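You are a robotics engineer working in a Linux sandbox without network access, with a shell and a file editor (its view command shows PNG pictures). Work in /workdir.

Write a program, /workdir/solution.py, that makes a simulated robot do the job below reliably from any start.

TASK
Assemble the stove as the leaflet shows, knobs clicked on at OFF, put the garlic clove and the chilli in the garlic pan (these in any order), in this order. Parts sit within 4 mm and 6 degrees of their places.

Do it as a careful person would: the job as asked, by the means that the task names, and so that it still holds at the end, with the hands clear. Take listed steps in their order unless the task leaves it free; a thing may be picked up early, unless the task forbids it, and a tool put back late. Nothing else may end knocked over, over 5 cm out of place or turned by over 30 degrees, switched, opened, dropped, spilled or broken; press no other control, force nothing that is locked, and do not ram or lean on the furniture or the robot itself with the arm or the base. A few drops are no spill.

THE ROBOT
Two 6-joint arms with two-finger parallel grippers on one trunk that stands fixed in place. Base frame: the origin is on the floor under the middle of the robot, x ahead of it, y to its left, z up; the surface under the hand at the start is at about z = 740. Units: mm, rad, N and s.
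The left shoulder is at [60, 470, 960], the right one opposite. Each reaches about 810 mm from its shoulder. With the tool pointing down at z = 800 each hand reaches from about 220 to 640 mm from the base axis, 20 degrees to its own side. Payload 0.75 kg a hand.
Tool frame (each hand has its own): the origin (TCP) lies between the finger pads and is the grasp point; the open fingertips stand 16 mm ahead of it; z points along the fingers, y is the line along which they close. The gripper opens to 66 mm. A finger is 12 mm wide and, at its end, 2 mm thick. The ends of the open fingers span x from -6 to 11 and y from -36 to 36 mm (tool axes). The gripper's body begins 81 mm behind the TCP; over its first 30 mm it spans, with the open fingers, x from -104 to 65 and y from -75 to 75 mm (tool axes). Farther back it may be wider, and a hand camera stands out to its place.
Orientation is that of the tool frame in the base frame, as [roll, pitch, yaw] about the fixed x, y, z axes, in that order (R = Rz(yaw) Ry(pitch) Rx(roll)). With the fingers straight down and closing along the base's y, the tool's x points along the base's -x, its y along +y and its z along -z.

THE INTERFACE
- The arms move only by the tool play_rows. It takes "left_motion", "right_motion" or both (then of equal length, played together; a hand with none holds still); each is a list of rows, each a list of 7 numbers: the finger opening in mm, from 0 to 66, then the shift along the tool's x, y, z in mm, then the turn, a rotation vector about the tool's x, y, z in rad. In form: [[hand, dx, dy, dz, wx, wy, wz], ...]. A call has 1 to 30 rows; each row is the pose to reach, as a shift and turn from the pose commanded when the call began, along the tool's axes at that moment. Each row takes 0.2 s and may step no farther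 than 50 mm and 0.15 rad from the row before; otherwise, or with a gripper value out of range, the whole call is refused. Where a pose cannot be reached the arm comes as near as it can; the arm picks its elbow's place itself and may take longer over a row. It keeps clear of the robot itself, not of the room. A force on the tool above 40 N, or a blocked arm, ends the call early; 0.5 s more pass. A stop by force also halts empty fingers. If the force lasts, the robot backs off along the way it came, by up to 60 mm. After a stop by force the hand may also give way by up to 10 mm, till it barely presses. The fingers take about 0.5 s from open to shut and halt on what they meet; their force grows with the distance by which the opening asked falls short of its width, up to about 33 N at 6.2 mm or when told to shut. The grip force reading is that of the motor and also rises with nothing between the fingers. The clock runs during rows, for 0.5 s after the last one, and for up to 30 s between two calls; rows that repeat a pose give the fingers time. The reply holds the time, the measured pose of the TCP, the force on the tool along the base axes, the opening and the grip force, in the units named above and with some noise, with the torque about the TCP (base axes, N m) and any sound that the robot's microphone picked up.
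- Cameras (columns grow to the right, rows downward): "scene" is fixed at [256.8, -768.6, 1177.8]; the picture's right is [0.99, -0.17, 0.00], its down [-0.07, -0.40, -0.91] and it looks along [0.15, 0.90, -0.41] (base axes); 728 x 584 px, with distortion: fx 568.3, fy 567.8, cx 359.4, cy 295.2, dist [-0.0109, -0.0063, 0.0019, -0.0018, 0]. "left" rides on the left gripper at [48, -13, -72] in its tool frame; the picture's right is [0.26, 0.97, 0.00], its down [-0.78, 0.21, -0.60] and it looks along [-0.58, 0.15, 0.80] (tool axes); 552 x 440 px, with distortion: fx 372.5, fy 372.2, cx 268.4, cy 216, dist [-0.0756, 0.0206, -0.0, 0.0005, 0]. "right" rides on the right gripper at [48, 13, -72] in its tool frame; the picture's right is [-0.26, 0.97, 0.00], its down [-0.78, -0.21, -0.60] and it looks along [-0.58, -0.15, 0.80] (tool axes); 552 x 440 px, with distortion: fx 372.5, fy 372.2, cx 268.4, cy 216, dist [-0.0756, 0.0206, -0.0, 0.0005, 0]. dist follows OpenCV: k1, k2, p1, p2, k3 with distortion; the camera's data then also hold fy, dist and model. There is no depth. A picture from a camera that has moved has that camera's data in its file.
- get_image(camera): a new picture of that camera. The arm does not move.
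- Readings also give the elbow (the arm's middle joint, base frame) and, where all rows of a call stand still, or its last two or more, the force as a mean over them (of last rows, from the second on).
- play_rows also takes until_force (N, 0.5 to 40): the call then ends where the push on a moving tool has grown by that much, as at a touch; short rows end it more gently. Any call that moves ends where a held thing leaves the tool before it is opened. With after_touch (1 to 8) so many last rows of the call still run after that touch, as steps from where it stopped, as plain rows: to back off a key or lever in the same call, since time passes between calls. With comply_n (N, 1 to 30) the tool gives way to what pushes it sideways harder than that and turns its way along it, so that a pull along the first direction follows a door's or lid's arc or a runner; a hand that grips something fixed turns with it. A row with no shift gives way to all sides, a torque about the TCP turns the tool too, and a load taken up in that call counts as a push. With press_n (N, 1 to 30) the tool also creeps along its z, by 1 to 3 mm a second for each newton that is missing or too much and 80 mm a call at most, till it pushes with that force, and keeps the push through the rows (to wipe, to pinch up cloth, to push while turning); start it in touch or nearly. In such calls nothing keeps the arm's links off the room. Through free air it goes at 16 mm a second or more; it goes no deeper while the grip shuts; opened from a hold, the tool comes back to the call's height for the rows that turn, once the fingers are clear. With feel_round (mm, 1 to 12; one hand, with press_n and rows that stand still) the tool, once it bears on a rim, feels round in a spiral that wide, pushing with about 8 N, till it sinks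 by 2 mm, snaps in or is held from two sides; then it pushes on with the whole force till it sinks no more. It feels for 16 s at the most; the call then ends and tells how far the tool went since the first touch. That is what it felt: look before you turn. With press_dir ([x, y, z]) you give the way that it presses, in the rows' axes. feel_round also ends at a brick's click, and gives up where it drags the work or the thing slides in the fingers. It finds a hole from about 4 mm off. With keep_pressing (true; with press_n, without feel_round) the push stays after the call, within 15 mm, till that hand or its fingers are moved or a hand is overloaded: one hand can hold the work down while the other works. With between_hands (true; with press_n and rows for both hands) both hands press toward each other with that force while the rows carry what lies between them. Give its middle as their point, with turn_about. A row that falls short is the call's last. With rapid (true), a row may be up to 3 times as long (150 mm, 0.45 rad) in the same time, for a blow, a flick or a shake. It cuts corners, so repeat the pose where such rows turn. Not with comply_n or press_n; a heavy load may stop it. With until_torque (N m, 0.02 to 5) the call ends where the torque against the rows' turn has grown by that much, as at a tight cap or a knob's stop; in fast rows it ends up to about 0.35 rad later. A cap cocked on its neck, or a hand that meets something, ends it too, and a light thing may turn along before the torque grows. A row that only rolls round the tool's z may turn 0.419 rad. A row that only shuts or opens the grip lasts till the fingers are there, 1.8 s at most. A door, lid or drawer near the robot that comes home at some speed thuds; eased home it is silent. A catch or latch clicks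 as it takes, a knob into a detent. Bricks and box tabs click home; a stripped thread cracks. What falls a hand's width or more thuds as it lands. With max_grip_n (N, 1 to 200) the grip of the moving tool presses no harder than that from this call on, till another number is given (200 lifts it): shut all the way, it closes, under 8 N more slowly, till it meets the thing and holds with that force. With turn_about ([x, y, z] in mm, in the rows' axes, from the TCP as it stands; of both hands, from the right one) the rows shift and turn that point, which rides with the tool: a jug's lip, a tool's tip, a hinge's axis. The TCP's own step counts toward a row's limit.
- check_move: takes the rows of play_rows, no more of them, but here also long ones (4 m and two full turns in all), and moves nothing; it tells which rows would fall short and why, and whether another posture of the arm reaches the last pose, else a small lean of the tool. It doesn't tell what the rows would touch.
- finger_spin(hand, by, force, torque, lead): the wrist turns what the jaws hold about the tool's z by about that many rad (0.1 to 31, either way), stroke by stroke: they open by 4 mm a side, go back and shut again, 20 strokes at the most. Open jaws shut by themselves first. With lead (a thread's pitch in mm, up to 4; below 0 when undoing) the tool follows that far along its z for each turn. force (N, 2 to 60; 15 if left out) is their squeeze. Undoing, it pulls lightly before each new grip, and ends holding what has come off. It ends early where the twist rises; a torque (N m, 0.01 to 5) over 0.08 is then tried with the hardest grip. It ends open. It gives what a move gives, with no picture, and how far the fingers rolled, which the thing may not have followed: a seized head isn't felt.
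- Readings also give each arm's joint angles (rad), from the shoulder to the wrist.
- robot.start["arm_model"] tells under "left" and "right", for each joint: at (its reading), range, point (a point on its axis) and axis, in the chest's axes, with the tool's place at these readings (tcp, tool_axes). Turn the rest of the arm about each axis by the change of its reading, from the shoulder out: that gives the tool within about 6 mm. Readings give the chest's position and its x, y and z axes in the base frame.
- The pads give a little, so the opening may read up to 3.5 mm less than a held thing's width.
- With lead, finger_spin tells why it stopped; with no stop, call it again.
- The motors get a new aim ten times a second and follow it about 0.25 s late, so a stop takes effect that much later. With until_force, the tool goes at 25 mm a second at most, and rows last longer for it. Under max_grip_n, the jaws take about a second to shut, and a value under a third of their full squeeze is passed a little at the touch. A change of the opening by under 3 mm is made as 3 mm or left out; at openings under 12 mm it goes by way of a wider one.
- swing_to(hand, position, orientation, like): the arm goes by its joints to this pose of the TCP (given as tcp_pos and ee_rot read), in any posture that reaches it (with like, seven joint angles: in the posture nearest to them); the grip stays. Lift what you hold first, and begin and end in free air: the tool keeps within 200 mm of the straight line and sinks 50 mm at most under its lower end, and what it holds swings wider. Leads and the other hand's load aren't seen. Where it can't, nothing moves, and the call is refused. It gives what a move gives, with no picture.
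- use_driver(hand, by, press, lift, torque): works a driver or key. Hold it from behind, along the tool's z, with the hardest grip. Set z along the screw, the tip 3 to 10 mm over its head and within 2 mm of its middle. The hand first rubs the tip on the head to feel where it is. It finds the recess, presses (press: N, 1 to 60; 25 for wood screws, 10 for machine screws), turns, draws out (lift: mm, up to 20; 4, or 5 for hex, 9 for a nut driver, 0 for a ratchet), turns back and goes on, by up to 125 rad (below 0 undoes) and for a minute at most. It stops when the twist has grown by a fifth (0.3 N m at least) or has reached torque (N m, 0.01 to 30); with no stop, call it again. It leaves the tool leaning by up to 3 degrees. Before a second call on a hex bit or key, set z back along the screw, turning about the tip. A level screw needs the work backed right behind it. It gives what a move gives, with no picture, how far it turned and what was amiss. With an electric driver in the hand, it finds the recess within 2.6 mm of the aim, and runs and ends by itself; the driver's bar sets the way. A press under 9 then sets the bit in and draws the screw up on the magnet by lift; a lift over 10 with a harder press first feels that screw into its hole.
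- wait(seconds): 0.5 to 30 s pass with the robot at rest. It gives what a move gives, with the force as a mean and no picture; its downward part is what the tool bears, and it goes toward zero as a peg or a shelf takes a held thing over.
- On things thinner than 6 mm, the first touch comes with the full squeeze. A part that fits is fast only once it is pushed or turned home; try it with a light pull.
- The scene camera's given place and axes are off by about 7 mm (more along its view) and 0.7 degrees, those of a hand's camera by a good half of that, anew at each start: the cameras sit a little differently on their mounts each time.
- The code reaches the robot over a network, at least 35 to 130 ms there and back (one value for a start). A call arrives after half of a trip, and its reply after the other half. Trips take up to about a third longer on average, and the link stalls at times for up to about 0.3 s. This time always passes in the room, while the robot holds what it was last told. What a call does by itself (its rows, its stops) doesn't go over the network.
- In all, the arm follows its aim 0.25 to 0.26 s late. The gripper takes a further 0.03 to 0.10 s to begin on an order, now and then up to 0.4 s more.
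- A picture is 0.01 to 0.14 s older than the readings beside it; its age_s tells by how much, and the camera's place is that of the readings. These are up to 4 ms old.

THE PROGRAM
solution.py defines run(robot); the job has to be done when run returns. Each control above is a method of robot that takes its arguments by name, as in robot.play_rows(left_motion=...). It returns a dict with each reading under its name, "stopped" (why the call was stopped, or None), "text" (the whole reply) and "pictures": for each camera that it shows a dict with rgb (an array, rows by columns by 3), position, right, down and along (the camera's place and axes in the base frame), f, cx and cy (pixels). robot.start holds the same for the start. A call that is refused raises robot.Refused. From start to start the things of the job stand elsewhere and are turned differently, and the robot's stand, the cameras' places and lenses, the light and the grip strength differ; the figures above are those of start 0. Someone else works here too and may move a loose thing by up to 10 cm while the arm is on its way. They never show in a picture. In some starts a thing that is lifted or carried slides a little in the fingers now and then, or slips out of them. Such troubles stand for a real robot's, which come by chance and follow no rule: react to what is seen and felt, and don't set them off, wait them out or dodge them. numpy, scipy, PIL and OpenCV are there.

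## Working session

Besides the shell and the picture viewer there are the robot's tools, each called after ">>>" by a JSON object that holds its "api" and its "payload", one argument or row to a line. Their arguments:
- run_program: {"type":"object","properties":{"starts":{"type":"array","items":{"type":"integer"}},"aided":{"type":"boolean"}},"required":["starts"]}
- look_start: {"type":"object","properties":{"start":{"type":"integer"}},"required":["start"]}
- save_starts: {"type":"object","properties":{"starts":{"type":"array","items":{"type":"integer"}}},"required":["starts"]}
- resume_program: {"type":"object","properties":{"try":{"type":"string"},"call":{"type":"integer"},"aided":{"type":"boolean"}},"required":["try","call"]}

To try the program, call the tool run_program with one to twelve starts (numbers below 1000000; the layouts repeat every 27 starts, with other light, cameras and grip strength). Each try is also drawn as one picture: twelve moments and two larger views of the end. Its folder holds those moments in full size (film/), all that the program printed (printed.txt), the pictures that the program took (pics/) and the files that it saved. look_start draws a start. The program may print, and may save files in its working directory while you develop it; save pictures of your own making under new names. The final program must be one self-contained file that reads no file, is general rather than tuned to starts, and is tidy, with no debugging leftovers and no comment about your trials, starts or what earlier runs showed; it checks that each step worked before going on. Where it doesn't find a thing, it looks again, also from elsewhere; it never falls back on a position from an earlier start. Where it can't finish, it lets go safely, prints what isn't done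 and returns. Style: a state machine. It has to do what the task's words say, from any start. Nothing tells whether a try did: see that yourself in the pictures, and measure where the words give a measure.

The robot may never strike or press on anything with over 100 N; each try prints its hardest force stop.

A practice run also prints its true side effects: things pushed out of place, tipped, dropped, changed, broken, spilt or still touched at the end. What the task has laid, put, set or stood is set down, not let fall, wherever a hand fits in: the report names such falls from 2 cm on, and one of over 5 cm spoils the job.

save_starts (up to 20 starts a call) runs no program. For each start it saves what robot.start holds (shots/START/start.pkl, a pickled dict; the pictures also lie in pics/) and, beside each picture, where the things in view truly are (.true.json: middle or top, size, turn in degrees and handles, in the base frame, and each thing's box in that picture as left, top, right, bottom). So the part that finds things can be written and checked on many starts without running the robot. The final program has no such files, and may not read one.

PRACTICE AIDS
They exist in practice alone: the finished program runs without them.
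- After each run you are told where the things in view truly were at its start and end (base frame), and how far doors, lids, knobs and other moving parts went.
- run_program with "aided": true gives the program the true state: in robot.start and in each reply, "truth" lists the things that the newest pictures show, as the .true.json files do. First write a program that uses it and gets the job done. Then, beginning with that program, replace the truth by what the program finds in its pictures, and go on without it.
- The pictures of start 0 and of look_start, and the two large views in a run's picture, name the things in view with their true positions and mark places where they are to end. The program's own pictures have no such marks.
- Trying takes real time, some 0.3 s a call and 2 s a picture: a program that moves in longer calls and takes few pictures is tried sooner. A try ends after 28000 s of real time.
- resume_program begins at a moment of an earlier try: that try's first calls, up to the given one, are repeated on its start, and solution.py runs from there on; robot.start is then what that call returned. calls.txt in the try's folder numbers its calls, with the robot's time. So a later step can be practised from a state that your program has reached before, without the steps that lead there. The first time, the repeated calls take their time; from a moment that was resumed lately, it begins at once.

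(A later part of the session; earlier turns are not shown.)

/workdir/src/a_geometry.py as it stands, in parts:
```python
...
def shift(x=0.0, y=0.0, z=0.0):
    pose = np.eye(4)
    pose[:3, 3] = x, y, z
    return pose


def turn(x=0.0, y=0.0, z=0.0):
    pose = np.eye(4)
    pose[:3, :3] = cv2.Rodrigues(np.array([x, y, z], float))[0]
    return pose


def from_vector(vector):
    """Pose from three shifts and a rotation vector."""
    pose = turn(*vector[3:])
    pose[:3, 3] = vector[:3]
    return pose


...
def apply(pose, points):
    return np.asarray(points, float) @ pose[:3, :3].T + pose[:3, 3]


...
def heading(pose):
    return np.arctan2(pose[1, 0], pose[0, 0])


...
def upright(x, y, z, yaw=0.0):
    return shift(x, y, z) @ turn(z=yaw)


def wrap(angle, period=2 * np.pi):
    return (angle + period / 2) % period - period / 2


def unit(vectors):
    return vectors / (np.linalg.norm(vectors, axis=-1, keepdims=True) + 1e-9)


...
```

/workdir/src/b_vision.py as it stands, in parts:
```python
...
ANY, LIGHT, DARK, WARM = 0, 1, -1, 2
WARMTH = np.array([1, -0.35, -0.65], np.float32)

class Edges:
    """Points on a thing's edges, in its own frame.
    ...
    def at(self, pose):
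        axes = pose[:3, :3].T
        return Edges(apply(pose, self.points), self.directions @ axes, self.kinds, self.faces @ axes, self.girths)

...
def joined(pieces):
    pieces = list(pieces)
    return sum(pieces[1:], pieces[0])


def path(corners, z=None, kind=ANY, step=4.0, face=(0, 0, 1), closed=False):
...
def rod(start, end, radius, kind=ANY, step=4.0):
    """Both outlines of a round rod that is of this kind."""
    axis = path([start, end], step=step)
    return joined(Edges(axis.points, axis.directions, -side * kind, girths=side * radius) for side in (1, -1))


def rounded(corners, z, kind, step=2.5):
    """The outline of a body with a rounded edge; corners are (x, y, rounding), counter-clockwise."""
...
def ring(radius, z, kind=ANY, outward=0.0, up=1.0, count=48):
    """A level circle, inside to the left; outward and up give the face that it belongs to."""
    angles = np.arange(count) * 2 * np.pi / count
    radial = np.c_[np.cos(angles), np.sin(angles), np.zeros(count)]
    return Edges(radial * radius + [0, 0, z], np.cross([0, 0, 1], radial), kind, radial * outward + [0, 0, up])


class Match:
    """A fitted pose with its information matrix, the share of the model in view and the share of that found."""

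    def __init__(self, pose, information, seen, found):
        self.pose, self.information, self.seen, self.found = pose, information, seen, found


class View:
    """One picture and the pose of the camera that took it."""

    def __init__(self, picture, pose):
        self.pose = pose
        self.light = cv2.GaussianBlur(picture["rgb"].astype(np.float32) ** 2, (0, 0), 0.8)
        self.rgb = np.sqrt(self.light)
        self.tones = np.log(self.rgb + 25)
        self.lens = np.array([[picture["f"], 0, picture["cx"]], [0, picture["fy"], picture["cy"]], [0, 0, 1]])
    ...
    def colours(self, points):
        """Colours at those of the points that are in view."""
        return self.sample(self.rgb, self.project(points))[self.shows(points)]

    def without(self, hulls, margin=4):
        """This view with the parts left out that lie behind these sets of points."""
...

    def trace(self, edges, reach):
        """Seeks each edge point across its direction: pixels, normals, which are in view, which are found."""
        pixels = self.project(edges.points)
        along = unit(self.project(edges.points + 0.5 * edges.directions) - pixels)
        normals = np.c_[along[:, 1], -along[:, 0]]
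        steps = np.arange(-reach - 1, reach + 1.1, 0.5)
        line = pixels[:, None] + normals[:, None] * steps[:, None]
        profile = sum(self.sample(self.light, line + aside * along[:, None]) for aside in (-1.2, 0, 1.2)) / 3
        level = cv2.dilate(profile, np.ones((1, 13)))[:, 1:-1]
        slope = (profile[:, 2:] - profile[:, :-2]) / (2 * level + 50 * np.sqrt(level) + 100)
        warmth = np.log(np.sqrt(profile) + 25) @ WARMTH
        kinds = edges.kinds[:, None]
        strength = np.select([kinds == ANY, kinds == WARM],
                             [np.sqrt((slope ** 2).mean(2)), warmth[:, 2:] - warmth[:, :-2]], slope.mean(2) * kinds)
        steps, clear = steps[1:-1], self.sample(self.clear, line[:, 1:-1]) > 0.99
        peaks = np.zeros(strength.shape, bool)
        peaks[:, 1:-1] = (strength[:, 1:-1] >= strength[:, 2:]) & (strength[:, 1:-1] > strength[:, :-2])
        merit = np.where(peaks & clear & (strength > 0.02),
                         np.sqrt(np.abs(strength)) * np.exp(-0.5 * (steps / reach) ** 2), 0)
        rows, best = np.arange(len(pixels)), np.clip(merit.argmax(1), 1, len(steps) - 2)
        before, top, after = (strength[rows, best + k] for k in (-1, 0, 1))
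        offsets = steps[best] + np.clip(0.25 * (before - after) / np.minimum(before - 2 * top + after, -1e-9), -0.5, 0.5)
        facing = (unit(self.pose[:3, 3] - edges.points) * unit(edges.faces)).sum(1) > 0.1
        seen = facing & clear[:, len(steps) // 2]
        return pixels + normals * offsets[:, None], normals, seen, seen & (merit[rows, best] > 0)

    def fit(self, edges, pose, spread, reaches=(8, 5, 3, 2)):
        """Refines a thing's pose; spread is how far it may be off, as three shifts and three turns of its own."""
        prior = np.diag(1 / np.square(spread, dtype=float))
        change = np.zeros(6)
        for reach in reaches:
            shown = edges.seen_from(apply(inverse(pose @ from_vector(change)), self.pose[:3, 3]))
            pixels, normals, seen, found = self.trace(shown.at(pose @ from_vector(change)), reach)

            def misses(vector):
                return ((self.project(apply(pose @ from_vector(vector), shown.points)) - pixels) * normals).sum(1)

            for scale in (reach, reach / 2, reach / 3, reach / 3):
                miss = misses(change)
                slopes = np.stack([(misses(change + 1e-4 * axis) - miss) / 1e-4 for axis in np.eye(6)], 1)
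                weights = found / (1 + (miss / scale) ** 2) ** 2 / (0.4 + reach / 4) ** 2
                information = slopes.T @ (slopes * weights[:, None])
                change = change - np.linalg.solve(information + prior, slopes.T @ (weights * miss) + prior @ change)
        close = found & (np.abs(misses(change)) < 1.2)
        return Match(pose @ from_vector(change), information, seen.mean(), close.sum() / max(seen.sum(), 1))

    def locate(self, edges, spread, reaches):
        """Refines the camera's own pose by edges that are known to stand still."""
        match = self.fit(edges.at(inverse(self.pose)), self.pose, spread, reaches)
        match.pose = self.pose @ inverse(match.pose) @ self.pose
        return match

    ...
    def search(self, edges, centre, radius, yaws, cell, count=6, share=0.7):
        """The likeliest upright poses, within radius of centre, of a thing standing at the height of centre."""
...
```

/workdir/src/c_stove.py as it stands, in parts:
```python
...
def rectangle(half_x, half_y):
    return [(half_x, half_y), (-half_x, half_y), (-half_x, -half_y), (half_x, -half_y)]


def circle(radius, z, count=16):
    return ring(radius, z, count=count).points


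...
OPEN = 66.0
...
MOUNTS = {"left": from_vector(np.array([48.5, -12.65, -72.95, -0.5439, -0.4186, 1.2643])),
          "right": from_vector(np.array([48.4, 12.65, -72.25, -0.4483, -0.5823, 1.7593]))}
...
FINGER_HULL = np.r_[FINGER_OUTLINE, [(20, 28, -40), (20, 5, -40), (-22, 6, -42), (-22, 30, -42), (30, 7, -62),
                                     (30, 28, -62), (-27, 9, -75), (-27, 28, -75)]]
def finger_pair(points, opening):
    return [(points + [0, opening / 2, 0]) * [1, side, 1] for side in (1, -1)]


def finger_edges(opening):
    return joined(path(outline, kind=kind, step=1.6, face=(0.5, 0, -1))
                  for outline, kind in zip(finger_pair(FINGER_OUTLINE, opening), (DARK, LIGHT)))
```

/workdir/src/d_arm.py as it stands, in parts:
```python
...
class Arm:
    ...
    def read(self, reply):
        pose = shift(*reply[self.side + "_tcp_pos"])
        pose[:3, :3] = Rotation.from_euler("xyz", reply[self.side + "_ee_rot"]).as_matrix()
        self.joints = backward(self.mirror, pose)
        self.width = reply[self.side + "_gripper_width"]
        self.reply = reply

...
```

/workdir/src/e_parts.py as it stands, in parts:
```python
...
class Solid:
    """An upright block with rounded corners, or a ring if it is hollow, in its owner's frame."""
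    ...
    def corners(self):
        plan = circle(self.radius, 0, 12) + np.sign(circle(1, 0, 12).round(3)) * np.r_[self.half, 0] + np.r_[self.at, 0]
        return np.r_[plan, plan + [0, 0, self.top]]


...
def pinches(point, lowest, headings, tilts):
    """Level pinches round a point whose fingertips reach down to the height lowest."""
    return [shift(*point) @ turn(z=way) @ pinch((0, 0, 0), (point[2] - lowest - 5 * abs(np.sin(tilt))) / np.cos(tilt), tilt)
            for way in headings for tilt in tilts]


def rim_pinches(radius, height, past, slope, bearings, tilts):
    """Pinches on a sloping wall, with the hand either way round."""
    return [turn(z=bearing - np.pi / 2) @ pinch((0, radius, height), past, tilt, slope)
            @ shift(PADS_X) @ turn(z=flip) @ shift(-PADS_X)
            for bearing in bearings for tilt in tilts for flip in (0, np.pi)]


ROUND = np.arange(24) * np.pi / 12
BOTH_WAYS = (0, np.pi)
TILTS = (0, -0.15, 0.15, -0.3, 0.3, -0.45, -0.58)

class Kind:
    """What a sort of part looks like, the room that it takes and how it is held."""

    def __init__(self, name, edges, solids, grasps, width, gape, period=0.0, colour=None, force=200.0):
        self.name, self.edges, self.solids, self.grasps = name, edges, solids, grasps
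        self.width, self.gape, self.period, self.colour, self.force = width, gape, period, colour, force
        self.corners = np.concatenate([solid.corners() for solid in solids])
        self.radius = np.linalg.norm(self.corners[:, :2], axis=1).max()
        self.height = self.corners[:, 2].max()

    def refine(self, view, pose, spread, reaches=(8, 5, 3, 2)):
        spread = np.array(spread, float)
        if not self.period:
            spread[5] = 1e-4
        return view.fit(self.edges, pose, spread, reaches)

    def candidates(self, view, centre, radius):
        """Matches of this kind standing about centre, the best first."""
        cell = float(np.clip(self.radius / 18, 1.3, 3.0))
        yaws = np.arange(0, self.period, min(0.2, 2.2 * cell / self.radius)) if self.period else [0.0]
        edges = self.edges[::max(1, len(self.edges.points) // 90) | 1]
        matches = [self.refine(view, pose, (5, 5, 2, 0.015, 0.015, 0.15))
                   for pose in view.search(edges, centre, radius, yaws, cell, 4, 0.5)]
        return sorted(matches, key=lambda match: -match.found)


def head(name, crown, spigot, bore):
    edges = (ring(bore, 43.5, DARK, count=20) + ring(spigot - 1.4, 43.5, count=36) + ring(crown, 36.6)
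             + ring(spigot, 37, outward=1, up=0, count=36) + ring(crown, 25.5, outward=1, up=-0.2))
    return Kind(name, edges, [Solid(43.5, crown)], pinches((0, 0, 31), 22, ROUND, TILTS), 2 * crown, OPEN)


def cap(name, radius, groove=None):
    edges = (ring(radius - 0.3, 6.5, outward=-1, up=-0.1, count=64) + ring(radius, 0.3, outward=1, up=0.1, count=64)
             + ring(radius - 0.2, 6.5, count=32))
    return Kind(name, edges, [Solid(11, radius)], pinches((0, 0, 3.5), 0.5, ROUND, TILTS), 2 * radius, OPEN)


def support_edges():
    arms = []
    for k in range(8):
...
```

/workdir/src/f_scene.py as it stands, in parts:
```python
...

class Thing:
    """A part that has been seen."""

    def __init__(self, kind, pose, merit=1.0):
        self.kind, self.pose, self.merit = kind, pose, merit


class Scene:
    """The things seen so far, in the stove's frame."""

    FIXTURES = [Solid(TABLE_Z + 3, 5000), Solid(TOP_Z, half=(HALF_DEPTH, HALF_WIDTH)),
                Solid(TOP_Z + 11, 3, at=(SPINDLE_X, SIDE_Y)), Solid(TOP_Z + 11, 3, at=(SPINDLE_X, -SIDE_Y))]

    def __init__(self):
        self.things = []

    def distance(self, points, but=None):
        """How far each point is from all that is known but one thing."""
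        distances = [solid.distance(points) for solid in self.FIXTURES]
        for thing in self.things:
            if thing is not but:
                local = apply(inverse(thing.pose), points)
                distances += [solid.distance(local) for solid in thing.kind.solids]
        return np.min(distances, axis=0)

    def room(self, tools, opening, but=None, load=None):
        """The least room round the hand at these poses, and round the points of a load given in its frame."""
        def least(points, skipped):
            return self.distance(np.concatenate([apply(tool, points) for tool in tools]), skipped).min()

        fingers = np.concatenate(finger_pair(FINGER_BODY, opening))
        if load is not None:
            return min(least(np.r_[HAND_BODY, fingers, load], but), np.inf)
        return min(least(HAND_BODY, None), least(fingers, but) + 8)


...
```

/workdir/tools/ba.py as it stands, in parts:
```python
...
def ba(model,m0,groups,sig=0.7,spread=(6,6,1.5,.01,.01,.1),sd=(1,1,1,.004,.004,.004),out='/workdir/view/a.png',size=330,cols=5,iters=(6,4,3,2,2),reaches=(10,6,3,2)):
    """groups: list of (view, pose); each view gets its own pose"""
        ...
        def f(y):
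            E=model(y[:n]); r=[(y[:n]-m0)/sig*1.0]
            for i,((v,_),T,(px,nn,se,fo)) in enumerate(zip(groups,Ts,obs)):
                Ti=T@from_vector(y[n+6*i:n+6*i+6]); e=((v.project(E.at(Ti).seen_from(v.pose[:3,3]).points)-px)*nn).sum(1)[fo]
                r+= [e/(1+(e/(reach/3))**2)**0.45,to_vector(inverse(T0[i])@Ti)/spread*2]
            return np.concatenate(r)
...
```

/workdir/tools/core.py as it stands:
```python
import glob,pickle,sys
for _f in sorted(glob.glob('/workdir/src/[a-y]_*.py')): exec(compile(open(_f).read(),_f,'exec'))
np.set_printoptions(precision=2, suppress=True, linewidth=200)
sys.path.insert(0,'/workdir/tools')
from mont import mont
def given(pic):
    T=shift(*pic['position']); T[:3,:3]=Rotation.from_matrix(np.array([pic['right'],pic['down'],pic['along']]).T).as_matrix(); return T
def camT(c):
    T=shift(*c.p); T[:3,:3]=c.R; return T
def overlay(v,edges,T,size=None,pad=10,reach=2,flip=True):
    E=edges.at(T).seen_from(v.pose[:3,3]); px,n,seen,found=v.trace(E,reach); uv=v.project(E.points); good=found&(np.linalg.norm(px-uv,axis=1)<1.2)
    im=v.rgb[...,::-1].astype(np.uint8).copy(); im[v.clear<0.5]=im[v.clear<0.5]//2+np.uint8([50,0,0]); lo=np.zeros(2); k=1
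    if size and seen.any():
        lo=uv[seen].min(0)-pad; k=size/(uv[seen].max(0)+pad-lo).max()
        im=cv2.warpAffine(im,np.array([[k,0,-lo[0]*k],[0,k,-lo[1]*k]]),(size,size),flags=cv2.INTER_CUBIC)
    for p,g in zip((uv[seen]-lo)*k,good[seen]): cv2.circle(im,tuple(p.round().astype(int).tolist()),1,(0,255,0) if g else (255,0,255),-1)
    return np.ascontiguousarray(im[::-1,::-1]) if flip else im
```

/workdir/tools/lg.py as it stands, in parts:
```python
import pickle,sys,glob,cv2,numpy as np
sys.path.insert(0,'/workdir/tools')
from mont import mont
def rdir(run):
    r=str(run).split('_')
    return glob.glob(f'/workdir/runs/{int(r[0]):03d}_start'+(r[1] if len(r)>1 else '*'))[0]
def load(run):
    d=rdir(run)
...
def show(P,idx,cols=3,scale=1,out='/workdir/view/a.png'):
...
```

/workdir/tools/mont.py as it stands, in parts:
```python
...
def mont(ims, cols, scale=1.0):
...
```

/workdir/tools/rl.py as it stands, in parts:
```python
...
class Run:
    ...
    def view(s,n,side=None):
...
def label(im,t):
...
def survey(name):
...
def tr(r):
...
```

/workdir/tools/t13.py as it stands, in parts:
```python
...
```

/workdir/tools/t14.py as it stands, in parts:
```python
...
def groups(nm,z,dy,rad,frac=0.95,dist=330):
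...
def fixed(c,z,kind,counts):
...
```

View /workdir/view/a.png

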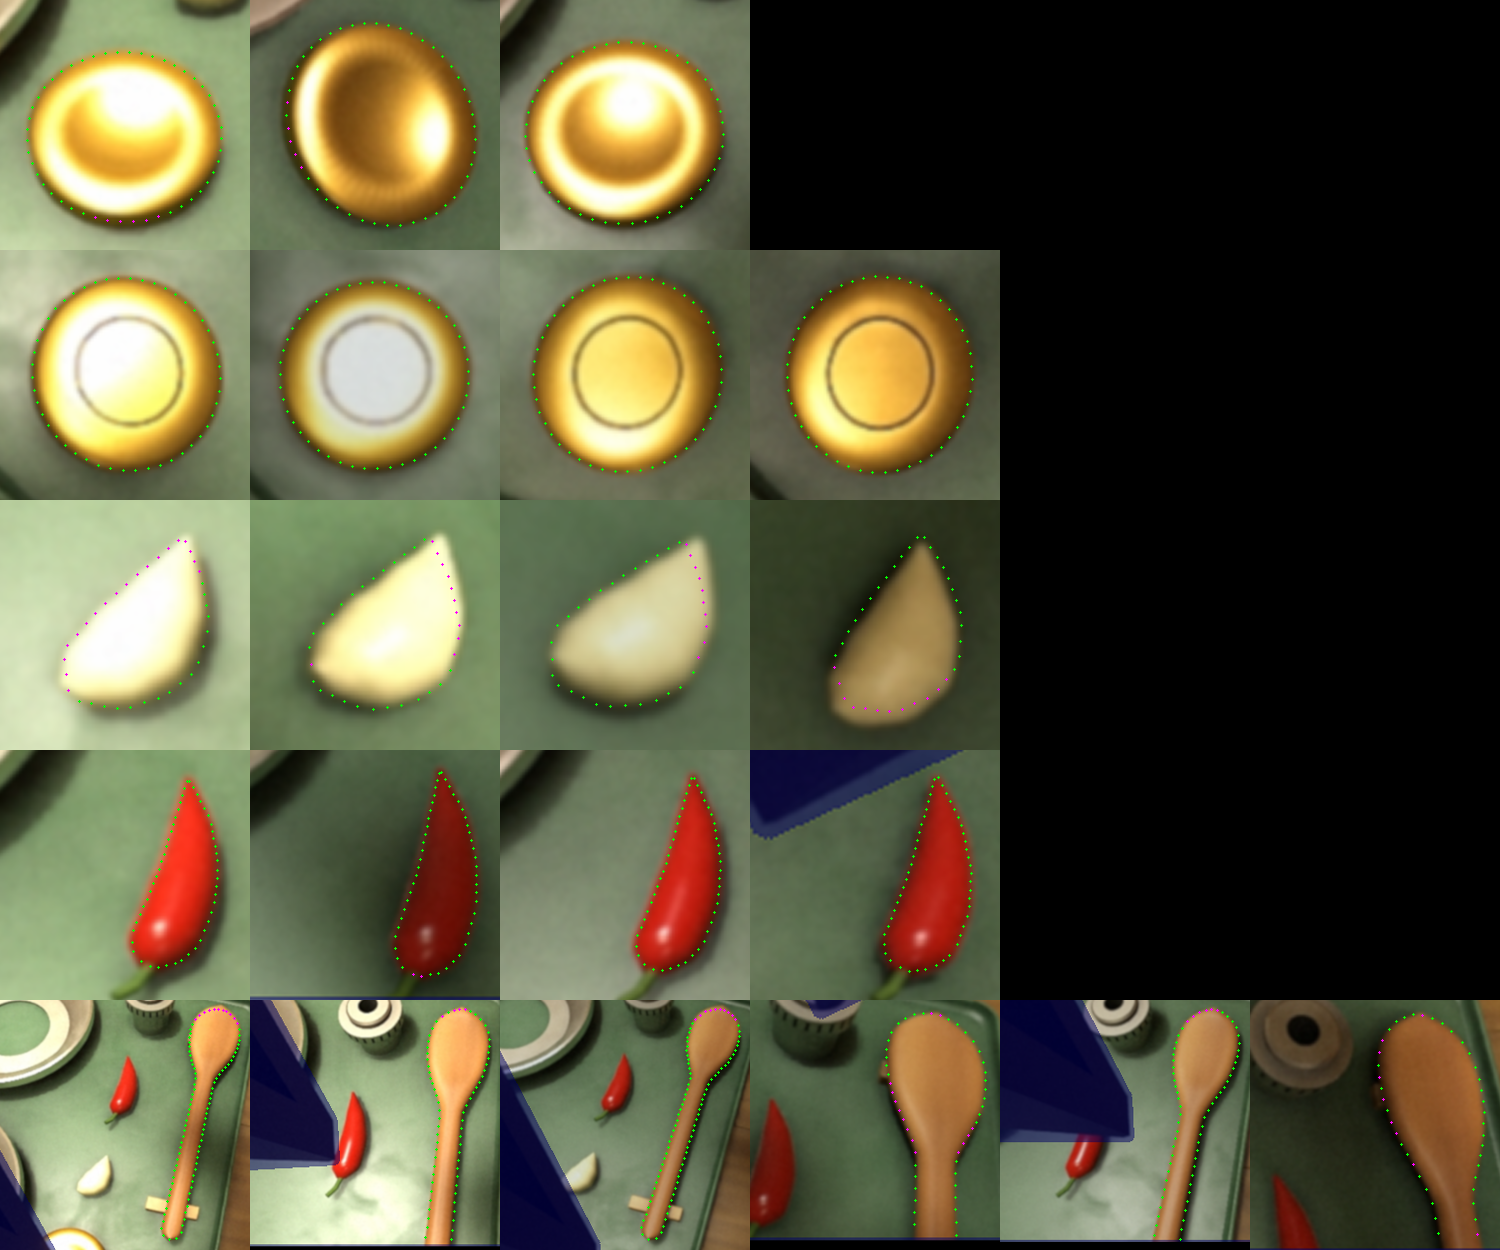

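```bash
cd /workdir && python3 - <<'E'
s=open('src/b_vision.py').read()
a=s.index('class Match:'); b=s.index('class View:')
s=s[:a]+'''class Match:
    """A fitted pose with its information matrix, and which points face the camera, are in view and are found."""

    def __init__(self, pose, information, flags):
        self.pose, self.information, self.flags = pose, information, flags
        self.seen, self.found = self.shares(slice(None))

    def shares(self, points):
        """The share of these points that is in view, and the share of that which is found."""
        facing, seen, found = self.flags[:, points].sum(1)
        return seen / max(facing, 1), found / max(seen, 1)


'''+s[b:]
s=s.replace('''        facing = (unit(self.pose[:3, 3] - edges.points) * unit(edges.faces)).sum(1) > 0.1
        seen = facing & clear[:, len(steps) // 2]
''','''        seen = self.facing(edges) & clear[:, len(steps) // 2]
''')
s=s.replace('''    def trace(self''','''    def facing(self, edges):
        return (unit(self.pose[:3, 3] - edges.points) * unit(edges.faces)).sum(1) > 0.1

    def trace(self''')
s=s.replace('''        close = found & (np.abs(misses(change)) < 1.2)
        return Match(pose @ from_vector(change), information, seen.mean(), close.sum() / max(seen.sum(), 1))
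''','''        close = found & (np.abs(misses(change)) < 0.6 * reach)
        pose = pose @ from_vector(change)
        return Match(pose, information, np.array([self.facing(shown.at(pose)) | seen, seen, close]))
''')
s=s.replace("for reach in reaches:\n            shown","for reach in reaches:\n            shown")
open('src/b_vision.py','w').write(s)

s=open('src/e_parts.py').read()
a=s.index('class Kind:')
s=s[:a]+'''class Kind:
    """What a sort of part looks like, the room that it takes and how it is held.

    A mark is the part of its edges that tells the heading of an otherwise round thing; slack is by how many
    mm its outline may differ from the model, and hue bounds the ratios of red to green and to blue on it.
    """

    def __init__(self, name, edges, solids, grasps, width, gape, period=0.0, mark=None, slack=0.0, hue=None,
                 force=200.0):
        self.name, self.body, self.mark, self.solids, self.grasps = name, edges, mark, solids, grasps
        self.width, self.gape, self.period, self.slack, self.hue, self.force = width, gape, period, slack, hue, force
        self.edges = edges + mark if mark else edges
        self.corners = np.concatenate([solid.corners() for solid in solids])
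        self.radius = np.linalg.norm(self.corners[:, :2], axis=1).max()
        self.height = self.corners[:, 2].max()

    def reaches(self, view, pose, miss):
        """How many pixels to seek for the edges, round by round, if the pose may be that many mm off."""
        scale = view.lens[0, 0] / np.linalg.norm(view.pose[:3, 3] - pose[:3, 3])
        last = max(2.0, self.slack * scale / 0.6)
        return np.geomspace(max(miss * scale, 2 * last), last, 4)

    def refine(self, view, pose, spread, edges=None):
        spread = np.array(spread) * [1, 1, 1, 1, 1, 1 if self.period else 1e-3]
        return view.fit(edges or self.edges, pose, spread, self.reaches(view, pose, 1.5 * spread[0]))

    def merit(self, view, match):
        """From 0 to 1: how sure it is that the match shows such a thing."""
        seen, found = match.shares(slice(len(self.body.points)))
        if self.hue and seen > 0:
            inner = self.body.points * [0.8, 0.8, 1]
            red, green, blue = view.colours(apply(match.pose, inner)).T + 8
            ratios = np.median([red / green, red / blue], axis=1) if len(red) else np.zeros(2)
            if np.any(ratios < self.hue[0]) or np.any(ratios > self.hue[1]):
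                return 0.0
        return found * min(1.0, 0.55 + 0.75 * seen) * (seen > 0.15)

    def marked(self, match):
        """From 0 to 1: how sure the heading of the match is."""
        seen, found = match.shares(slice(len(self.body.points), None))
        return found * min(1.0, 2 * seen) if self.mark else 1.0

    def candidates(self, view, centre, radius):
        """Things of this kind that seem to stand about centre, the best first."""
        size = np.linalg.norm(self.body.points[:, :2], axis=1).max()
        cell = float(np.clip(size / 18, 1.3, 3.0))
        yaws = np.arange(0, self.period, min(0.2, 2.2 * cell / self.radius)) if self.period else [0.0]
        sparse = self.body[::max(1, len(self.body.points) // 90) | 1]
        things = []
        for pose in view.search(sparse, centre, radius, [0.0] if self.mark else yaws, cell, 4, 0.5):
            match = self.refine(view, pose, (4, 4, 1.5, 0.01, 0.01, 1e-4 if self.mark else 0.15), self.body)
            merit = self.merit(view, match)
            if self.mark and merit > 0.5:
                foot = match.pose[:3, 3]
                turned = [self.refine(view, upright(*foot, heading(guess)), (2, 2, 1, 0.01, 0.01, 0.15))
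                          for guess in view.search(self.mark, foot, cell, yaws, cell, 3, 0.4)]
                match = max(turned + [match], key=self.marked)
            things.append(Thing(self, match.pose, merit, self.marked(match) > 0.55))
        return sorted(things, key=Thing.rank, reverse=True)


class Thing:
    """A part that has been seen: how sure that is, and whether its heading is known."""

    def __init__(self, kind, pose, merit=1.0, headed=True):
        self.kind, self.pose, self.merit, self.headed = kind, pose, merit, headed

    def rank(self):
        return self.merit + 0.2 * self.headed


def head(name, crown, spigot, bore):
    edges = (ring(bore, 43.5, DARK, count=20) + ring(spigot - 1.4, 43.5, count=36) + ring(crown, 36.6)
             + ring(spigot, 37, outward=1, up=0, count=36) + ring(crown, 25.5, outward=1, up=-0.2))
    return Kind(name, edges, [Solid(43.5, crown)], pinches((0, 0, 31), 23, ROUND, TILTS), 2 * crown, OPEN, slack=0.4)


def cap(name, radius, height, rounding):
    core = ring(radius - rounding, height, count=60)
    return Kind(name, Edges(core.points, core.directions, WARM, girths=-rounding), [Solid(11, radius)],
                pinches((0, 0, 3.5), 1, ROUND, TILTS), 2 * radius, OPEN, slack=0.6, hue=((0.9, 1.5), (2.0, 30)))


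def food(name, outline, half_length, slack, hue):
    return Kind(name, rounded(outline, 9, WARM), [Solid(18, 10, (half_length - 10, 0))],
                pinches((-4, 0, 9), 2.5, BOTH_WAYS, TILTS), 19, 36, 2 * np.pi, slack=slack, hue=hue, force=5.0)


def support_edges():
    arms = []
    for k in range(8):
        inner, outer = (51, 126) if k % 2 else (34.4, 90)
        lines = [path([(inner, 1.8), (inner, -1.8)], 33.6, DARK, face=(1, 0, 0.3))]
        for side in (1, -1):
            lines += [path([(inner + 1, 1.8 * side), (outer - 8, 1.8 * side)], 33.6, side, 5.5, (0, -side, 0.3)),
                      path([(inner + 1, 1.8 * side), (outer - 14, 1.8 * side)], 24.1, side, 5.5, (0, side, 0))]
            if k % 2 == 0:
                lines.append(rod((88.3, 8 * side, 3), (88.3, 80 * side, 3), 2.7, DARK, 8))
        arms.append(joined(lines).at(turn(z=k * np.pi / 4)))
    return joined(arms)


SPOON_SIDE = np.array([(-109.4, 2.9, 3), (-105, 7.2, 4), (20, 7.3, 4), (31.5, 8.3, 4), (41, 12.4, 3), (53.3, 18, 3),
                       (67.5, 21.8, 3), (82, 22.6, 3), (94.6, 20.2, 3), (104.8, 12.8, 3), (110, 4.2, 3)])

BOWL = Kind("drip bowl", ring(75.7, 25.5, count=72) + ring(33, 2, count=36) + ring(51, 2, count=48)
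            + ring(75.7, 17.5, outward=1, up=-0.1, count=48), [Solid(27, 76, hollow=55)],
            rim_pinches(73.2, 19.8, 8, 0.75, ROUND, (0, -0.3, 0.3)), 6, 24, slack=0.4)
LARGE_HEAD, SMALL_HEAD = head("large burner head", 28, 21.3, 8.1), head("small burner head", 22, 15.5, 6.6)
LARGE_CAP, SMALL_CAP = cap("large burner cap", 29.4, 5.6, 4.0), cap("small burner cap", 23.1, 5.0, 3.1)
SUPPORT = Kind("pan support", support_edges(), [Solid(34, half=(91, 91))],
               [turn(z=way) @ grasp for way in ROUND[::6] for grasp in pinches((43, 0, 29), 20, BOTH_WAYS, TILTS)],
               4, 28, np.pi / 2, slack=0.4)
KNOB = Kind("stove knob", ring(19, 0.5, DARK, outward=1, up=0.45, count=40) + ring(18.5, 3, DARK, count=20),
            [Solid(8, 19), Solid(25, 2, (15, 4))], pinches((0, 0, 17), 9, BOTH_WAYS, TILTS), 11, 30, 2 * np.pi,
            path([(16, 1.4), (3.5, 1.4), (3.5, -1.4), (16, -1.4)], 25, LIGHT, 1.5, closed=True), slack=0.6)
SPOON = Kind("stirring spoon", rounded(np.r_[SPOON_SIDE * [1, -1, 1], SPOON_SIDE[::-1]], 6, WARM, 5),
             [Solid(11, 7.5, (102, 0)), Solid(11, 22, (8, 0), (80, 0))],
             [grasp for x in (8, -35) for grasp in pinches((x, 0, 5), 1, BOTH_WAYS, TILTS)], 14, 28, 2 * np.pi,
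             slack=0.9, hue=((1.1, 1.5), (2.2, 8)))
PAN = Kind("garlic pan", ring(86.3, 36.6, count=72) + ring(80.6, 36.3, count=60) + ring(63.2, 3, outward=-1, up=0.8, count=36),
           [Solid(38, 87, hollow=66), Solid(60, 10, (62, 0), (145, 0))],
           rim_pinches(78.5, 26, 12, 0.5, ROUND[2:-1], (0, -0.25, 0.25, -0.5, 0.5)), 5, 26, 2 * np.pi,
           joined(path([(98, 9.5 * side, 45), (205, 8 * side, 59)], step=6) for side in (1, -1)), slack=0.8)
GARLIC = food("garlic clove", [(-18, 4, 3), (-14.4, -4.3, 5), (-8.2, -8.9, 8), (-1, -10.5, 8), (7.2, -7.4, 6), (13.3, -1.2, 3),
                               (17.8, 6.3, 1), (8.1, 7.8, 4), (-2, 9.4, 7), (-12, 10, 6)], 18, 2.0, ((0.9, 1.0), (1.45, 2.6)))
CHILLI = food("chilli", [(-28.1, 2.8, 5), (-25.1, -3.1, 7), (-19.1, -7.2, 8), (-7.9, -9, 8), (3.9, -8, 7), (17.1, -3.7, 4),
                         (29.7, 4.6, 1), (15, 5.6, 3.5), (-2, 6.6, 7), (-21.2, 9.7, 8), (-26, 8, 6)], 30, 2.0, ((2.2, 2.2), (30, 30)))
'''
open('src/e_parts.py','w').write(s)
s=open('src/f_scene.py').read()
a=s.index('class Thing:'); b=s.index('class Scene:'); s=s[:a]+s[b:]
open('src/f_scene.py','w').write(s)
s=open('src/g_setup.py').read()
open('src/g_setup.py','w').write(s)
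E
cd tools; cat > t11.py <<'E'
from rl import *
import time
KS=[(BOWL,744),(LARGE_HEAD,744),(SMALL_HEAD,744),(LARGE_CAP,744),(SMALL_CAP,744),(KNOB,744),(SPOON,752),(GARLIC,744),(CHILLI,744),(SUPPORT,744),(PAN,740.5)]
R=[survey(n) for n in sys.argv[1:]]
for K,z in KS:
  t0=time.time(); good=[];bad=[]
  for r,V in R:
    T=tr(r); P=[(p,y+(np.pi/2 if K in (KNOB,SPOON) else 0)) for k,p,y in T if k==(K.name if K is not PAN else 'pan')]; g={}
    for v in V:
        e,a=v.pose[:3,3],v.pose[:3,2]; c=e+a*(z-e[2])/a[2]
        for m in K.candidates(v,c,200):
            i=int(np.argmin([np.linalg.norm(m.pose[:2,3]-p[:2]) for p,y in P])); p,y=P[i]; d=np.linalg.norm(m.pose[:2,3]-p[:2]); dy=np.degrees(wrap(heading(m.pose)-y,K.period)) if K.period else 0
            if d<10 and (abs(dy)<20 or not m.headed): g.setdefault(i,{}).setdefault(v.n,'%.2f%s'%(m.merit,'' if m.headed else '?'))
            else: bad.append((m.merit,'%d/%d:%.2f%s(%.0f|%.0f)'%(r.start,v.n,m.merit,'' if m.headed else '?',d,dy)))
    good.append(' '.join('['+' '.join(x.values())+']' for x in g.values()))
  print(K.name,'%.1fs'%((time.time()-t0)/len(R)),' | '.join(good),'\n     BAD',' '.join(b for _,b in sorted(bad)[::-1][:5]))
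E
python3 t11.py 8_0 8_23 8_18 8_24
```

```text
drip bowl 1.4s [0.97 0.96 0.95] [0.95 0.99 0.94] | [0.97 0.85] [0.95 0.94] | [0.98 0.92 0.98] [0.96 0.90 0.92 0.87 0.95] | [0.91 1.00 0.97] [0.92 1.00 0.84] 
     BAD 23/49:0.45(361|0) 23/49:0.44(385|0) 24/49:0.41(354|0) 23/56:0.38(538|0) 24/41:0.37(19|0)
large burner head 1.7s [1.00 0.73] | [0.96 0.98] | [0.78] | [1.00] 
     BAD 23/56:0.66(600|0) 0/58:0.59(585|0) 24/58:0.59(588|0) 24/56:0.55(698|0) 24/56:0.54(665|0)
small burner head 1.3s [0.91 0.86 0.91] | [0.87 0.78 0.88] | [0.83] | [0.90 0.92 0.95] 
     BAD 23/56:0.69(497|0) 24/58:0.66(499|0) 23/39:0.60(355|0) 0/58:0.59(468|0) 24/58:0.57(463|0)
large burner cap 0.9s [0.93 0.00 0.00 0.95] | [0.84 0.00 0.00 1.00] | [1.00 0.88] | [0.85 0.00 0.00] 
     BAD 0/49:0.45(296|0) 23/39:0.44(296|0) 0/54:0.43(986|0) 23/47:0.41(323|0) 24/56:0.40(958|0)
small burner cap 1.0s [0.00 0.00] | [0.00] | [0.98] | [1.00] 
     BAD 23/41:0.53(130|0) 18/49:0.53(359|0) 18/49:0.52(357|0) 0/41:0.52(137|0) 18/41:0.51(134|0)
stove knob 1.1s [0.56] [0.73? 0.72] | [0.57 0.69] [0.55] | [0.69] | [0.78?] [0.87] 
     BAD 24/43:0.79?(102|-56) 0/43:0.69?(380|36) 24/41:0.68?(108|-62) 0/47:0.66?(372|-171) 18/41:0.66?(103|-180)
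stirring spoon 3.9s [0.95 0.95 0.65 0.64 0.97] | [0.84 0.87 0.65 0.78 0.97] | [0.53 0.81] | [0.75 0.96 0.94] 
     BAD 0/39:0.89(339|2) 0/39:0.82(413|-178) 0/49:0.72(68|-179) 24/43:0.70(100|-180) 24/43:0.66(69|-180)
garlic clove 3.5s [0.84] | [0.92] | [0.82] | [0.74 1.00 0.92] 
     BAD 0/39:0.78(374|-19) 0/54:0.76(969|7) 0/39:0.74(182|24) 0/45:0.72(115|-8) 18/45:0.70(115|-26)
chilli 3.9s [0.94 1.00 1.00 1.00] | [0.81 1.00 1.00 0.86] | [0.88] | [0.98 1.00 1.00 1.00] 
     BAD 0/43:0.82(288|133) 23/43:0.79(332|-160) 23/47:0.79(29|-180) 23/47:0.78(26|178) 0/47:0.78(16|-173)
pan support 1.4s [0.85 0.90] [0.85] | [0.92 0.92] [0.86] | [0.80] [0.75 0.78] | [0.89] [0.83 0.89] 
     BAD 23/52:0.47(28|-1) 24/49:0.40(881|0) 23/54:0.39(102|-0) 18/56:0.39(27|0) 23/49:0.38(1140|-0)
garlic pan 1.1s [0.49? 0.71?] | [0.73?] |  | [0.64?] 
     BAD 18/45:0.86(3|-172) 18/58:0.77(1|59) 18/47:0.68(8|132) 24/58:0.65(0|95) 24/58:0.57?(173|113)
```

```bash
cd /workdir && python3 - <<'E'
s=open('src/b_vision.py').read()
s=s.replace('''"""A fitted pose with its information matrix, and which points face the camera, are in view and are found."""

    def __init__(self, pose, information, flags):
        self.pose, self.information, self.flags = pose, information, flags
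        self.seen, self.found = self.shares(slice(None))

    def shares(self, points):
        """The share of these points that is in view, and the share of that which is found."""
        facing, seen, found = self.flags[:, points].sum(1)
        return seen / max(facing, 1), found / max(seen, 1)
''','''"""A fitted pose with its information matrix; for each edge point, whether it faces the camera, whether
    it is in view, and the strength of the edge that lies where it should."""

    def __init__(self, pose, information, facing, visible, strengths):
        self.pose, self.information = pose, information
        self.facing, self.visible, self.strengths = facing, visible, strengths
        self.seen, self.found = self.shares(slice(None), FAINT)

    def shares(self, points, contrast):
        """The share of these points that is in view, and the share of that which shows with this contrast."""
        visible = self.visible[points].sum()
        found = np.minimum(self.strengths[points] / contrast, 1).sum()
        return visible / max(self.facing[points].sum(), 1), found / max(visible, 1)
''')
s=s.replace("WARMTH = np","FAINT = 0.02\nWARMTH = np")
s=s.replace("strength > 0.02","strength > FAINT")
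s=s.replace("pixels, normals, which are in view, which are found.","pixels, normals, which are in view, strengths.")
s=s.replace("seen, seen & (merit[rows, best] > 0)","seen, top * seen * (merit[rows, best] > 0)")
s=s.replace("pixels, normals, seen, found = self.trace","pixels, normals, seen, strengths = self.trace")
s=s.replace("weights = found / ","weights = (strengths > 0) / ")
s=s.replace('''        close = found & (np.abs(misses(change)) < 0.6 * reach)
''','''        close = np.abs(misses(change)) < 0.6 * reach
''')
s=s.replace("np.array([self.facing(shown.at(pose)) | seen, seen, close]))","self.facing(shown.at(pose)) | seen, seen, strengths * close)")
open('src/b_vision.py','w').write(s)
for f in ('tools/core.py',):
    s=open(f).read(); s=s.replace("good=found&","good=(found>0)&"); open(f,'w').write(s)
s=open('tools/ba.py').read(); s=s.replace(".sum(1)[fo]",".sum(1)[fo>0]"); open('tools/ba.py','w').write(s)
E
cd tools; cat > t15.py <<'E'
from t14 import *
import jm
A,B,Z=pickle.load(open('/workdir/view/s0.pkl','rb'))
def vw(e):
    v=View(e['pic'],camT(e['ct'])); w=View(e['pic'],MOUNTS[e['side']]); m=w.locate(finger_edges(66),[3.5,2,4,.004,.004,.004],(35,25,16,8,4,2)); w.pose=m.pose; v.clear=w.without(finger_pair(FINGER_HULL,66)).clear; return v
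G=groups('stove knob',744,np.pi/2,circle(20,10),0.9)
G+=[(vw(B[k]),upright(328,-186,744,np.radians(24))) for k in (39,40)]+[(vw(A[k]),upright(328,-186,744,np.radians(24))) for k in (21,23)]+[(vw(A[k]),upright(327,-251,744,np.radians(-41))) for k in (21,23)]
def knob(m):
    r,z,g,w,l,hb,gb,h,p0,p1,pw=m
    c=ring(r-g,z,count=40); c=c[np.abs(ring(1,0,count=40).points[:,1])>0.4]
    bar=fixed([(l,-w,gb),(l,w,gb),(-l,w,gb),(-l,-w,gb)],hb,ANY,(3,10,3,10))
    return Edges(c.points,c.directions,DARK,girths=-g)+bar+fixed([(p1,-pw,0),(p1,pw,0),(p0,pw,0),(p0,-pw,0)],h,LIGHT,(2,7,2,7))
m,i=ba(knob,[19,3,3,4.7,16,24.5,0.3,25.2,3.5,15.5,1.5],G,1,spread=(6,6,1.5,.005,.005,.1),size=250,reaches=(12,8,5,3))
cv2.imwrite('/workdir/view/a.png',mont(i,6))
E
python3 t15.py
```

```text
model [19.4, 2.32, 4.75, 4.9, 15.6, 25.63, 0.36, 25.06, 1.96, 16.09, 1.58]
  1.00 0.91 [2.2 0.3 0.6] [-1.  0.  0.];  1.00 0.69 [ 3.7 -0.1  0.6] [-1. -1. -2.];  1.00 0.85 [2.1 3.6 0. ] [-1. -1. -4.];  1.00 0.95 [-1.4  2.2  0.6] [ 1.  0. -1.];  1.00 0.70 [-3.9  1.4  1. ] [  0.  -0. -13.];  1.00 0.97 [-0.5  0.7  0.6] [1. 1. 9.];  1.00 0.73 [1.4 3.3 0. ] [-0. -0. -3.];  1.00 0.76 [5.1 2.2 0.9] [-3. -2. -6.];  1.00 0.84 [ 5.8  1.9 -1.4] [-1.  0. 27.];  1.00 0.93 [4.4 2.1 0.4] [-1.  0. 12.];  1.00 0.80 [ 5.4  1.6 -0.4] [-2. -0.  7.];  1.00 0.96 [ 0.5  5.4 -0.2] [ 0.  1. 19.];  1.00 0.99 [ 1.5  5.6 -1.4] [ 1. -0. 36.];
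```

View /workdir/view/a.png

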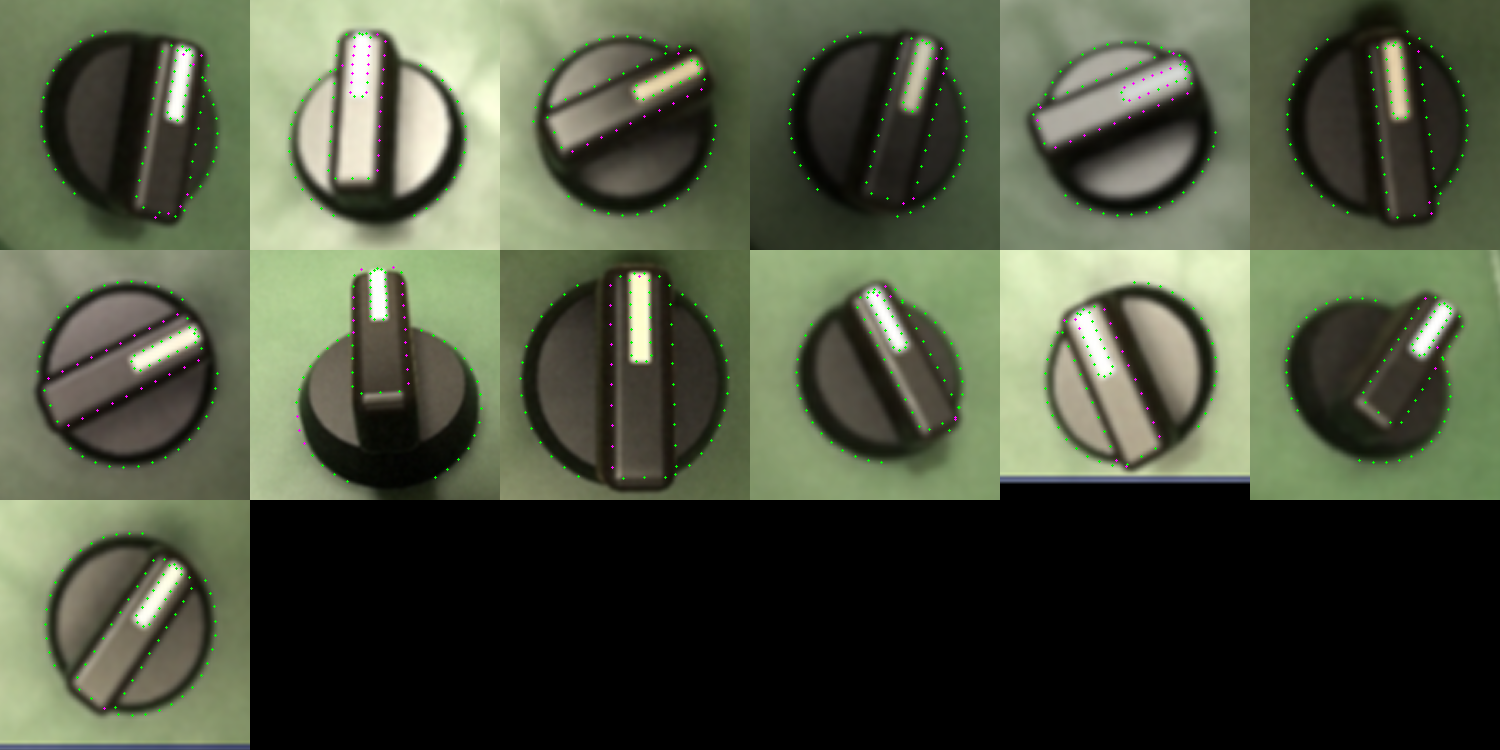

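```bash
cd /workdir && python3 - <<'E'
s=open('src/e_parts.py').read()
s=s.replace("""slack=0.0, hue=None,
                 force=200.0):""","""slack=0.4, hue=None,
                 contrast=0.03, force=200.0):""")
s=s.replace("        self.edges = edges + mark if mark else edges\n","        self.contrast, self.edges = contrast, edges + mark if mark else edges\n")
s=s.replace("match.shares(slice(len(self.body.points)))","match.shares(slice(len(self.body.points)), self.contrast)")
s=s.replace("match.shares(slice(len(self.body.points), None))","match.shares(slice(len(self.body.points), None), 0.08)")
s=s.replace("""            inner = self.body.points * [0.8, 0.8, 1]
            red, green, blue = view.colours(apply(match.pose, inner)).T + 8
""","""            red, green, blue = view.colours(apply(match.pose, self.body.points)).T + 8
""")
s=s.replace("""        sparse = self.body[::max(1, len(self.body.points) // 90) | 1]""","""        sparse = self.edges[::max(1, len(self.edges.points) // 90) | 1]""")
s=s.replace("""[0.0] if self.mark else yaws, cell, 4, 0.5):
            match = self.refine(view, pose, (4, 4, 1.5, 0.01, 0.01, 1e-4 if self.mark else 0.15), self.body)
            merit = self.merit(view, match)
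            if self.mark and merit > 0.5:""","""yaws, cell, 4, 0.5):
            match = self.refine(view, pose, (4, 4, 1.5, 0.01, 0.01, 0.15))
            if self.mark and self.merit(view, match) > 0.4:""")
s=s.replace("Thing(self, match.pose, merit, self.marked","Thing(self, match.pose, self.merit(view, match), self.marked")
s=s.replace("key=self.marked)","key=lambda each: self.marked(each) + self.merit(view, each))")
s=s.replace("""    def refine(self, view, pose, spread, edges=None):""","""    def refine(self, view, pose, spread):""").replace("edges or self.edges","self.edges")
s=s.replace("2 * crown, OPEN, slack=0.4)","2 * crown, OPEN)").replace("6, 24, slack=0.4)","6, 24)").replace("np.pi / 2, slack=0.4)","np.pi / 2)")
s=s.replace("slack=0.6, hue=((0.9, 1.5), (2.0, 30)))","slack=0.6, hue=((1.0, 1.4), (2.0, 30)), contrast=0.1)")
s=s.replace("def food(name, outline, half_length, slack, hue):","def food(name, outline, half_length, hue, contrast):").replace("slack=slack, hue=hue, force=5.0","slack=2.0, hue=hue, contrast=contrast, force=5.0")
s=s.replace("18, 2.0, ((0.9, 1.0), (1.45, 2.6)))","18, ((0.9, 1.0), (1.45, 2.6)), 0.04)").replace("30, 2.0, ((2.2, 2.2), (30, 30)))","30, ((2.0, 2.0), (30, 30)), 0.25)")
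s=s.replace("slack=0.9, hue=((1.1, 1.5), (2.2, 8)))","slack=0.9, hue=((1.1, 1.5), (2.2, 8)), contrast=0.1)")
a=s.index('KNOB = Kind'); b=s.index('SPOON = Kind')
s=s[:a]+'''KNOB = Kind("stove knob", rounded_ring(19.2, 2.3, 4.7, DARK, 40)[np.abs(circle(1, 0, 40)[:, 1]) > 0.4]
            + path(rectangle(15.5, 4.1), 25, LIGHT, 4.0, closed=True),
            [Solid(8, 19), Solid(25, 2, (15, 4))], pinches((0, 0, 17), 9, BOTH_WAYS, TILTS), 11, 30, 2 * np.pi,
            path(rectangle(7, 1.55), 25, LIGHT, 2.0, closed=True).at(shift(9)), slack=0.7, contrast=0.06)
'''+s[b:]
s=s.replace("""    core = ring(radius - rounding, height, count=60)
    return Kind(name, Edges(core.points, core.directions, WARM, girths=-rounding), [Solid""","""    return Kind(name, rounded_ring(radius, height, rounding, WARM, 60), [Solid""")
open('src/e_parts.py','w').write(s)
s=open('src/b_vision.py').read()
s=s.replace('''class Match:''','''def rounded_ring(radius, z, rounding, kind, count):
    core = ring(radius - rounding, z, count=count)
    return Edges(core.points, core.directions, kind, girths=-rounding)


class Match:''')
open('src/b_vision.py','w').write(s)
E
cd tools; python3 t11.py 8_0 8_23 8_18 8_24 | cut -c1-220
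```

```text
drip bowl 0.8s [0.97 0.96 0.95] [0.95 0.99 0.94] | [0.97 0.85] [0.95 0.94] | [0.98 0.92 0.98] [0.96 0.90 0.92 0.87 0.95] | [0.91 1.00 0.97] [0.92 1.00 0.84] 
     BAD 23/49:0.44(385|0) 23/49:0.44(361|0) 24/49:0.40(354|0) 23/56:0.38(538|0) 24/41:0.36(23|0)
large burner head 1.1s [1.00 0.73] | [0.96 0.98] | [0.78] | [1.00] 
     BAD 23/56:0.65(600|0) 0/58:0.59(585|0) 24/58:0.58(588|0) 24/56:0.55(698|0) 24/56:0.54(665|0)
small burner head 1.2s [0.90 0.85 0.90] | [0.87 0.77 0.88] | [0.83] | [0.89 0.91 0.95] 
     BAD 23/56:0.68(497|0) 24/58:0.66(499|0) 23/39:0.60(355|0) 0/58:0.58(468|0) 24/58:0.56(461|0)
large burner cap 0.8s [0.92 0.83 1.00 0.95] | [0.84 0.83 0.80 1.00] | [1.00 0.88] | [0.85 1.00 1.00] 
     BAD 0/41:0.48(136|0) 18/47:0.37(510|0) 18/41:0.37(85|0) 24/56:0.36(953|0) 24/56:0.34(930|0)
small burner cap 0.9s [1.00 0.76] | [1.00] | [0.98] | [1.00] 
     BAD 23/43:0.56(125|0) 23/41:0.53(130|0) 0/41:0.52(137|0) 0/43:0.50(137|0) 18/43:0.48(137|0)
stove knob 6.2s [0.82 0.82?] [0.76] | [0.86 0.81] [0.80 0.74?] | [0.88] [0.75] | [0.92] 
     BAD 24/45:0.50?(390|90) 0/43:0.48?(338|78) 0/49:0.47?(341|-39) 0/47:0.47?(338|-69) 0/43:0.46?(341|104)
stirring spoon 3.7s [0.95 0.95 0.63 0.64 0.97] | [0.84 0.87 0.65 0.77 0.97] | [0.53 0.80] | [0.75 0.96 0.94] 
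     BAD 0/39:0.83(339|2) 0/39:0.80(413|-178) 0/49:0.72(68|-179) 24/43:0.70(100|-180) 24/43:0.66(69|-180)
garlic clove 3.2s [0.84] | [0.92] | [0.82] | [0.74 0.99 0.92] 
     BAD 0/39:0.77(374|-19) 24/56:0.72(905|-132) 18/45:0.69(115|-26) 0/45:0.68(115|-8) 24/58:0.65(420|1)
chilli 3.9s [0.92 1.00 1.00 1.00] | [0.70 0.99 0.94 0.86] | [0.85] | [0.97 1.00 1.00 1.00] 
     BAD 0/47:0.73(16|-173) 23/47:0.64(29|-180) 23/47:0.64(26|178) 24/49:0.59(9|-164) 23/41:0.52(18|172)
pan support 1.5s [0.85 0.90] [0.85] | [0.92 0.92] [0.86] | [0.80] [0.75 0.78] | [0.89] [0.83 0.89] 
     BAD 23/52:0.46(28|-1) 24/49:0.39(881|0) 23/54:0.39(102|-0) 18/56:0.38(27|0) 23/49:0.37(1140|-0)
garlic pan 8.1s [0.73? 0.71?] | [0.73?] | [0.85 0.46?] | [0.65?] 
     BAD 18/47:0.69(8|133) 24/58:0.69(1|95) 18/47:0.66(8|132) 24/58:0.65(1|95) 24/58:0.64(1|95)
```

```bash
cd /workdir/tools; cat > t16.py <<'E'
from rl import *
ims=[]
for name,n,K,z in (('8_0',58,PAN,740.5),('8_0',56,PAN,740.5),('8_23',58,PAN,740.5),('8_24',58,PAN,740.5),('8_18',58,PAN,740.5),('8_0',39,SPOON,752),('8_0',39,GARLIC,744),('8_0',45,GARLIC,744)):
    r,V=survey(name); v=[v for v in V if v.n==n][0]; e,a=v.pose[:3,3],v.pose[:3,2]; c=e+a*(z-e[2])/a[2]
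    t=K.candidates(v,c,200); 
    if not t: continue
    t=t[1 if (n==45) else 0]; ims.append(label(overlay(v,K.edges,t.pose,390,30),'%s %d %.2f %d'%(name,n,t.merit,t.headed)))
cv2.imwrite('/workdir/view/a.png',mont(ims,4))
E
python3 t16.py
```

```text
(no output)
```

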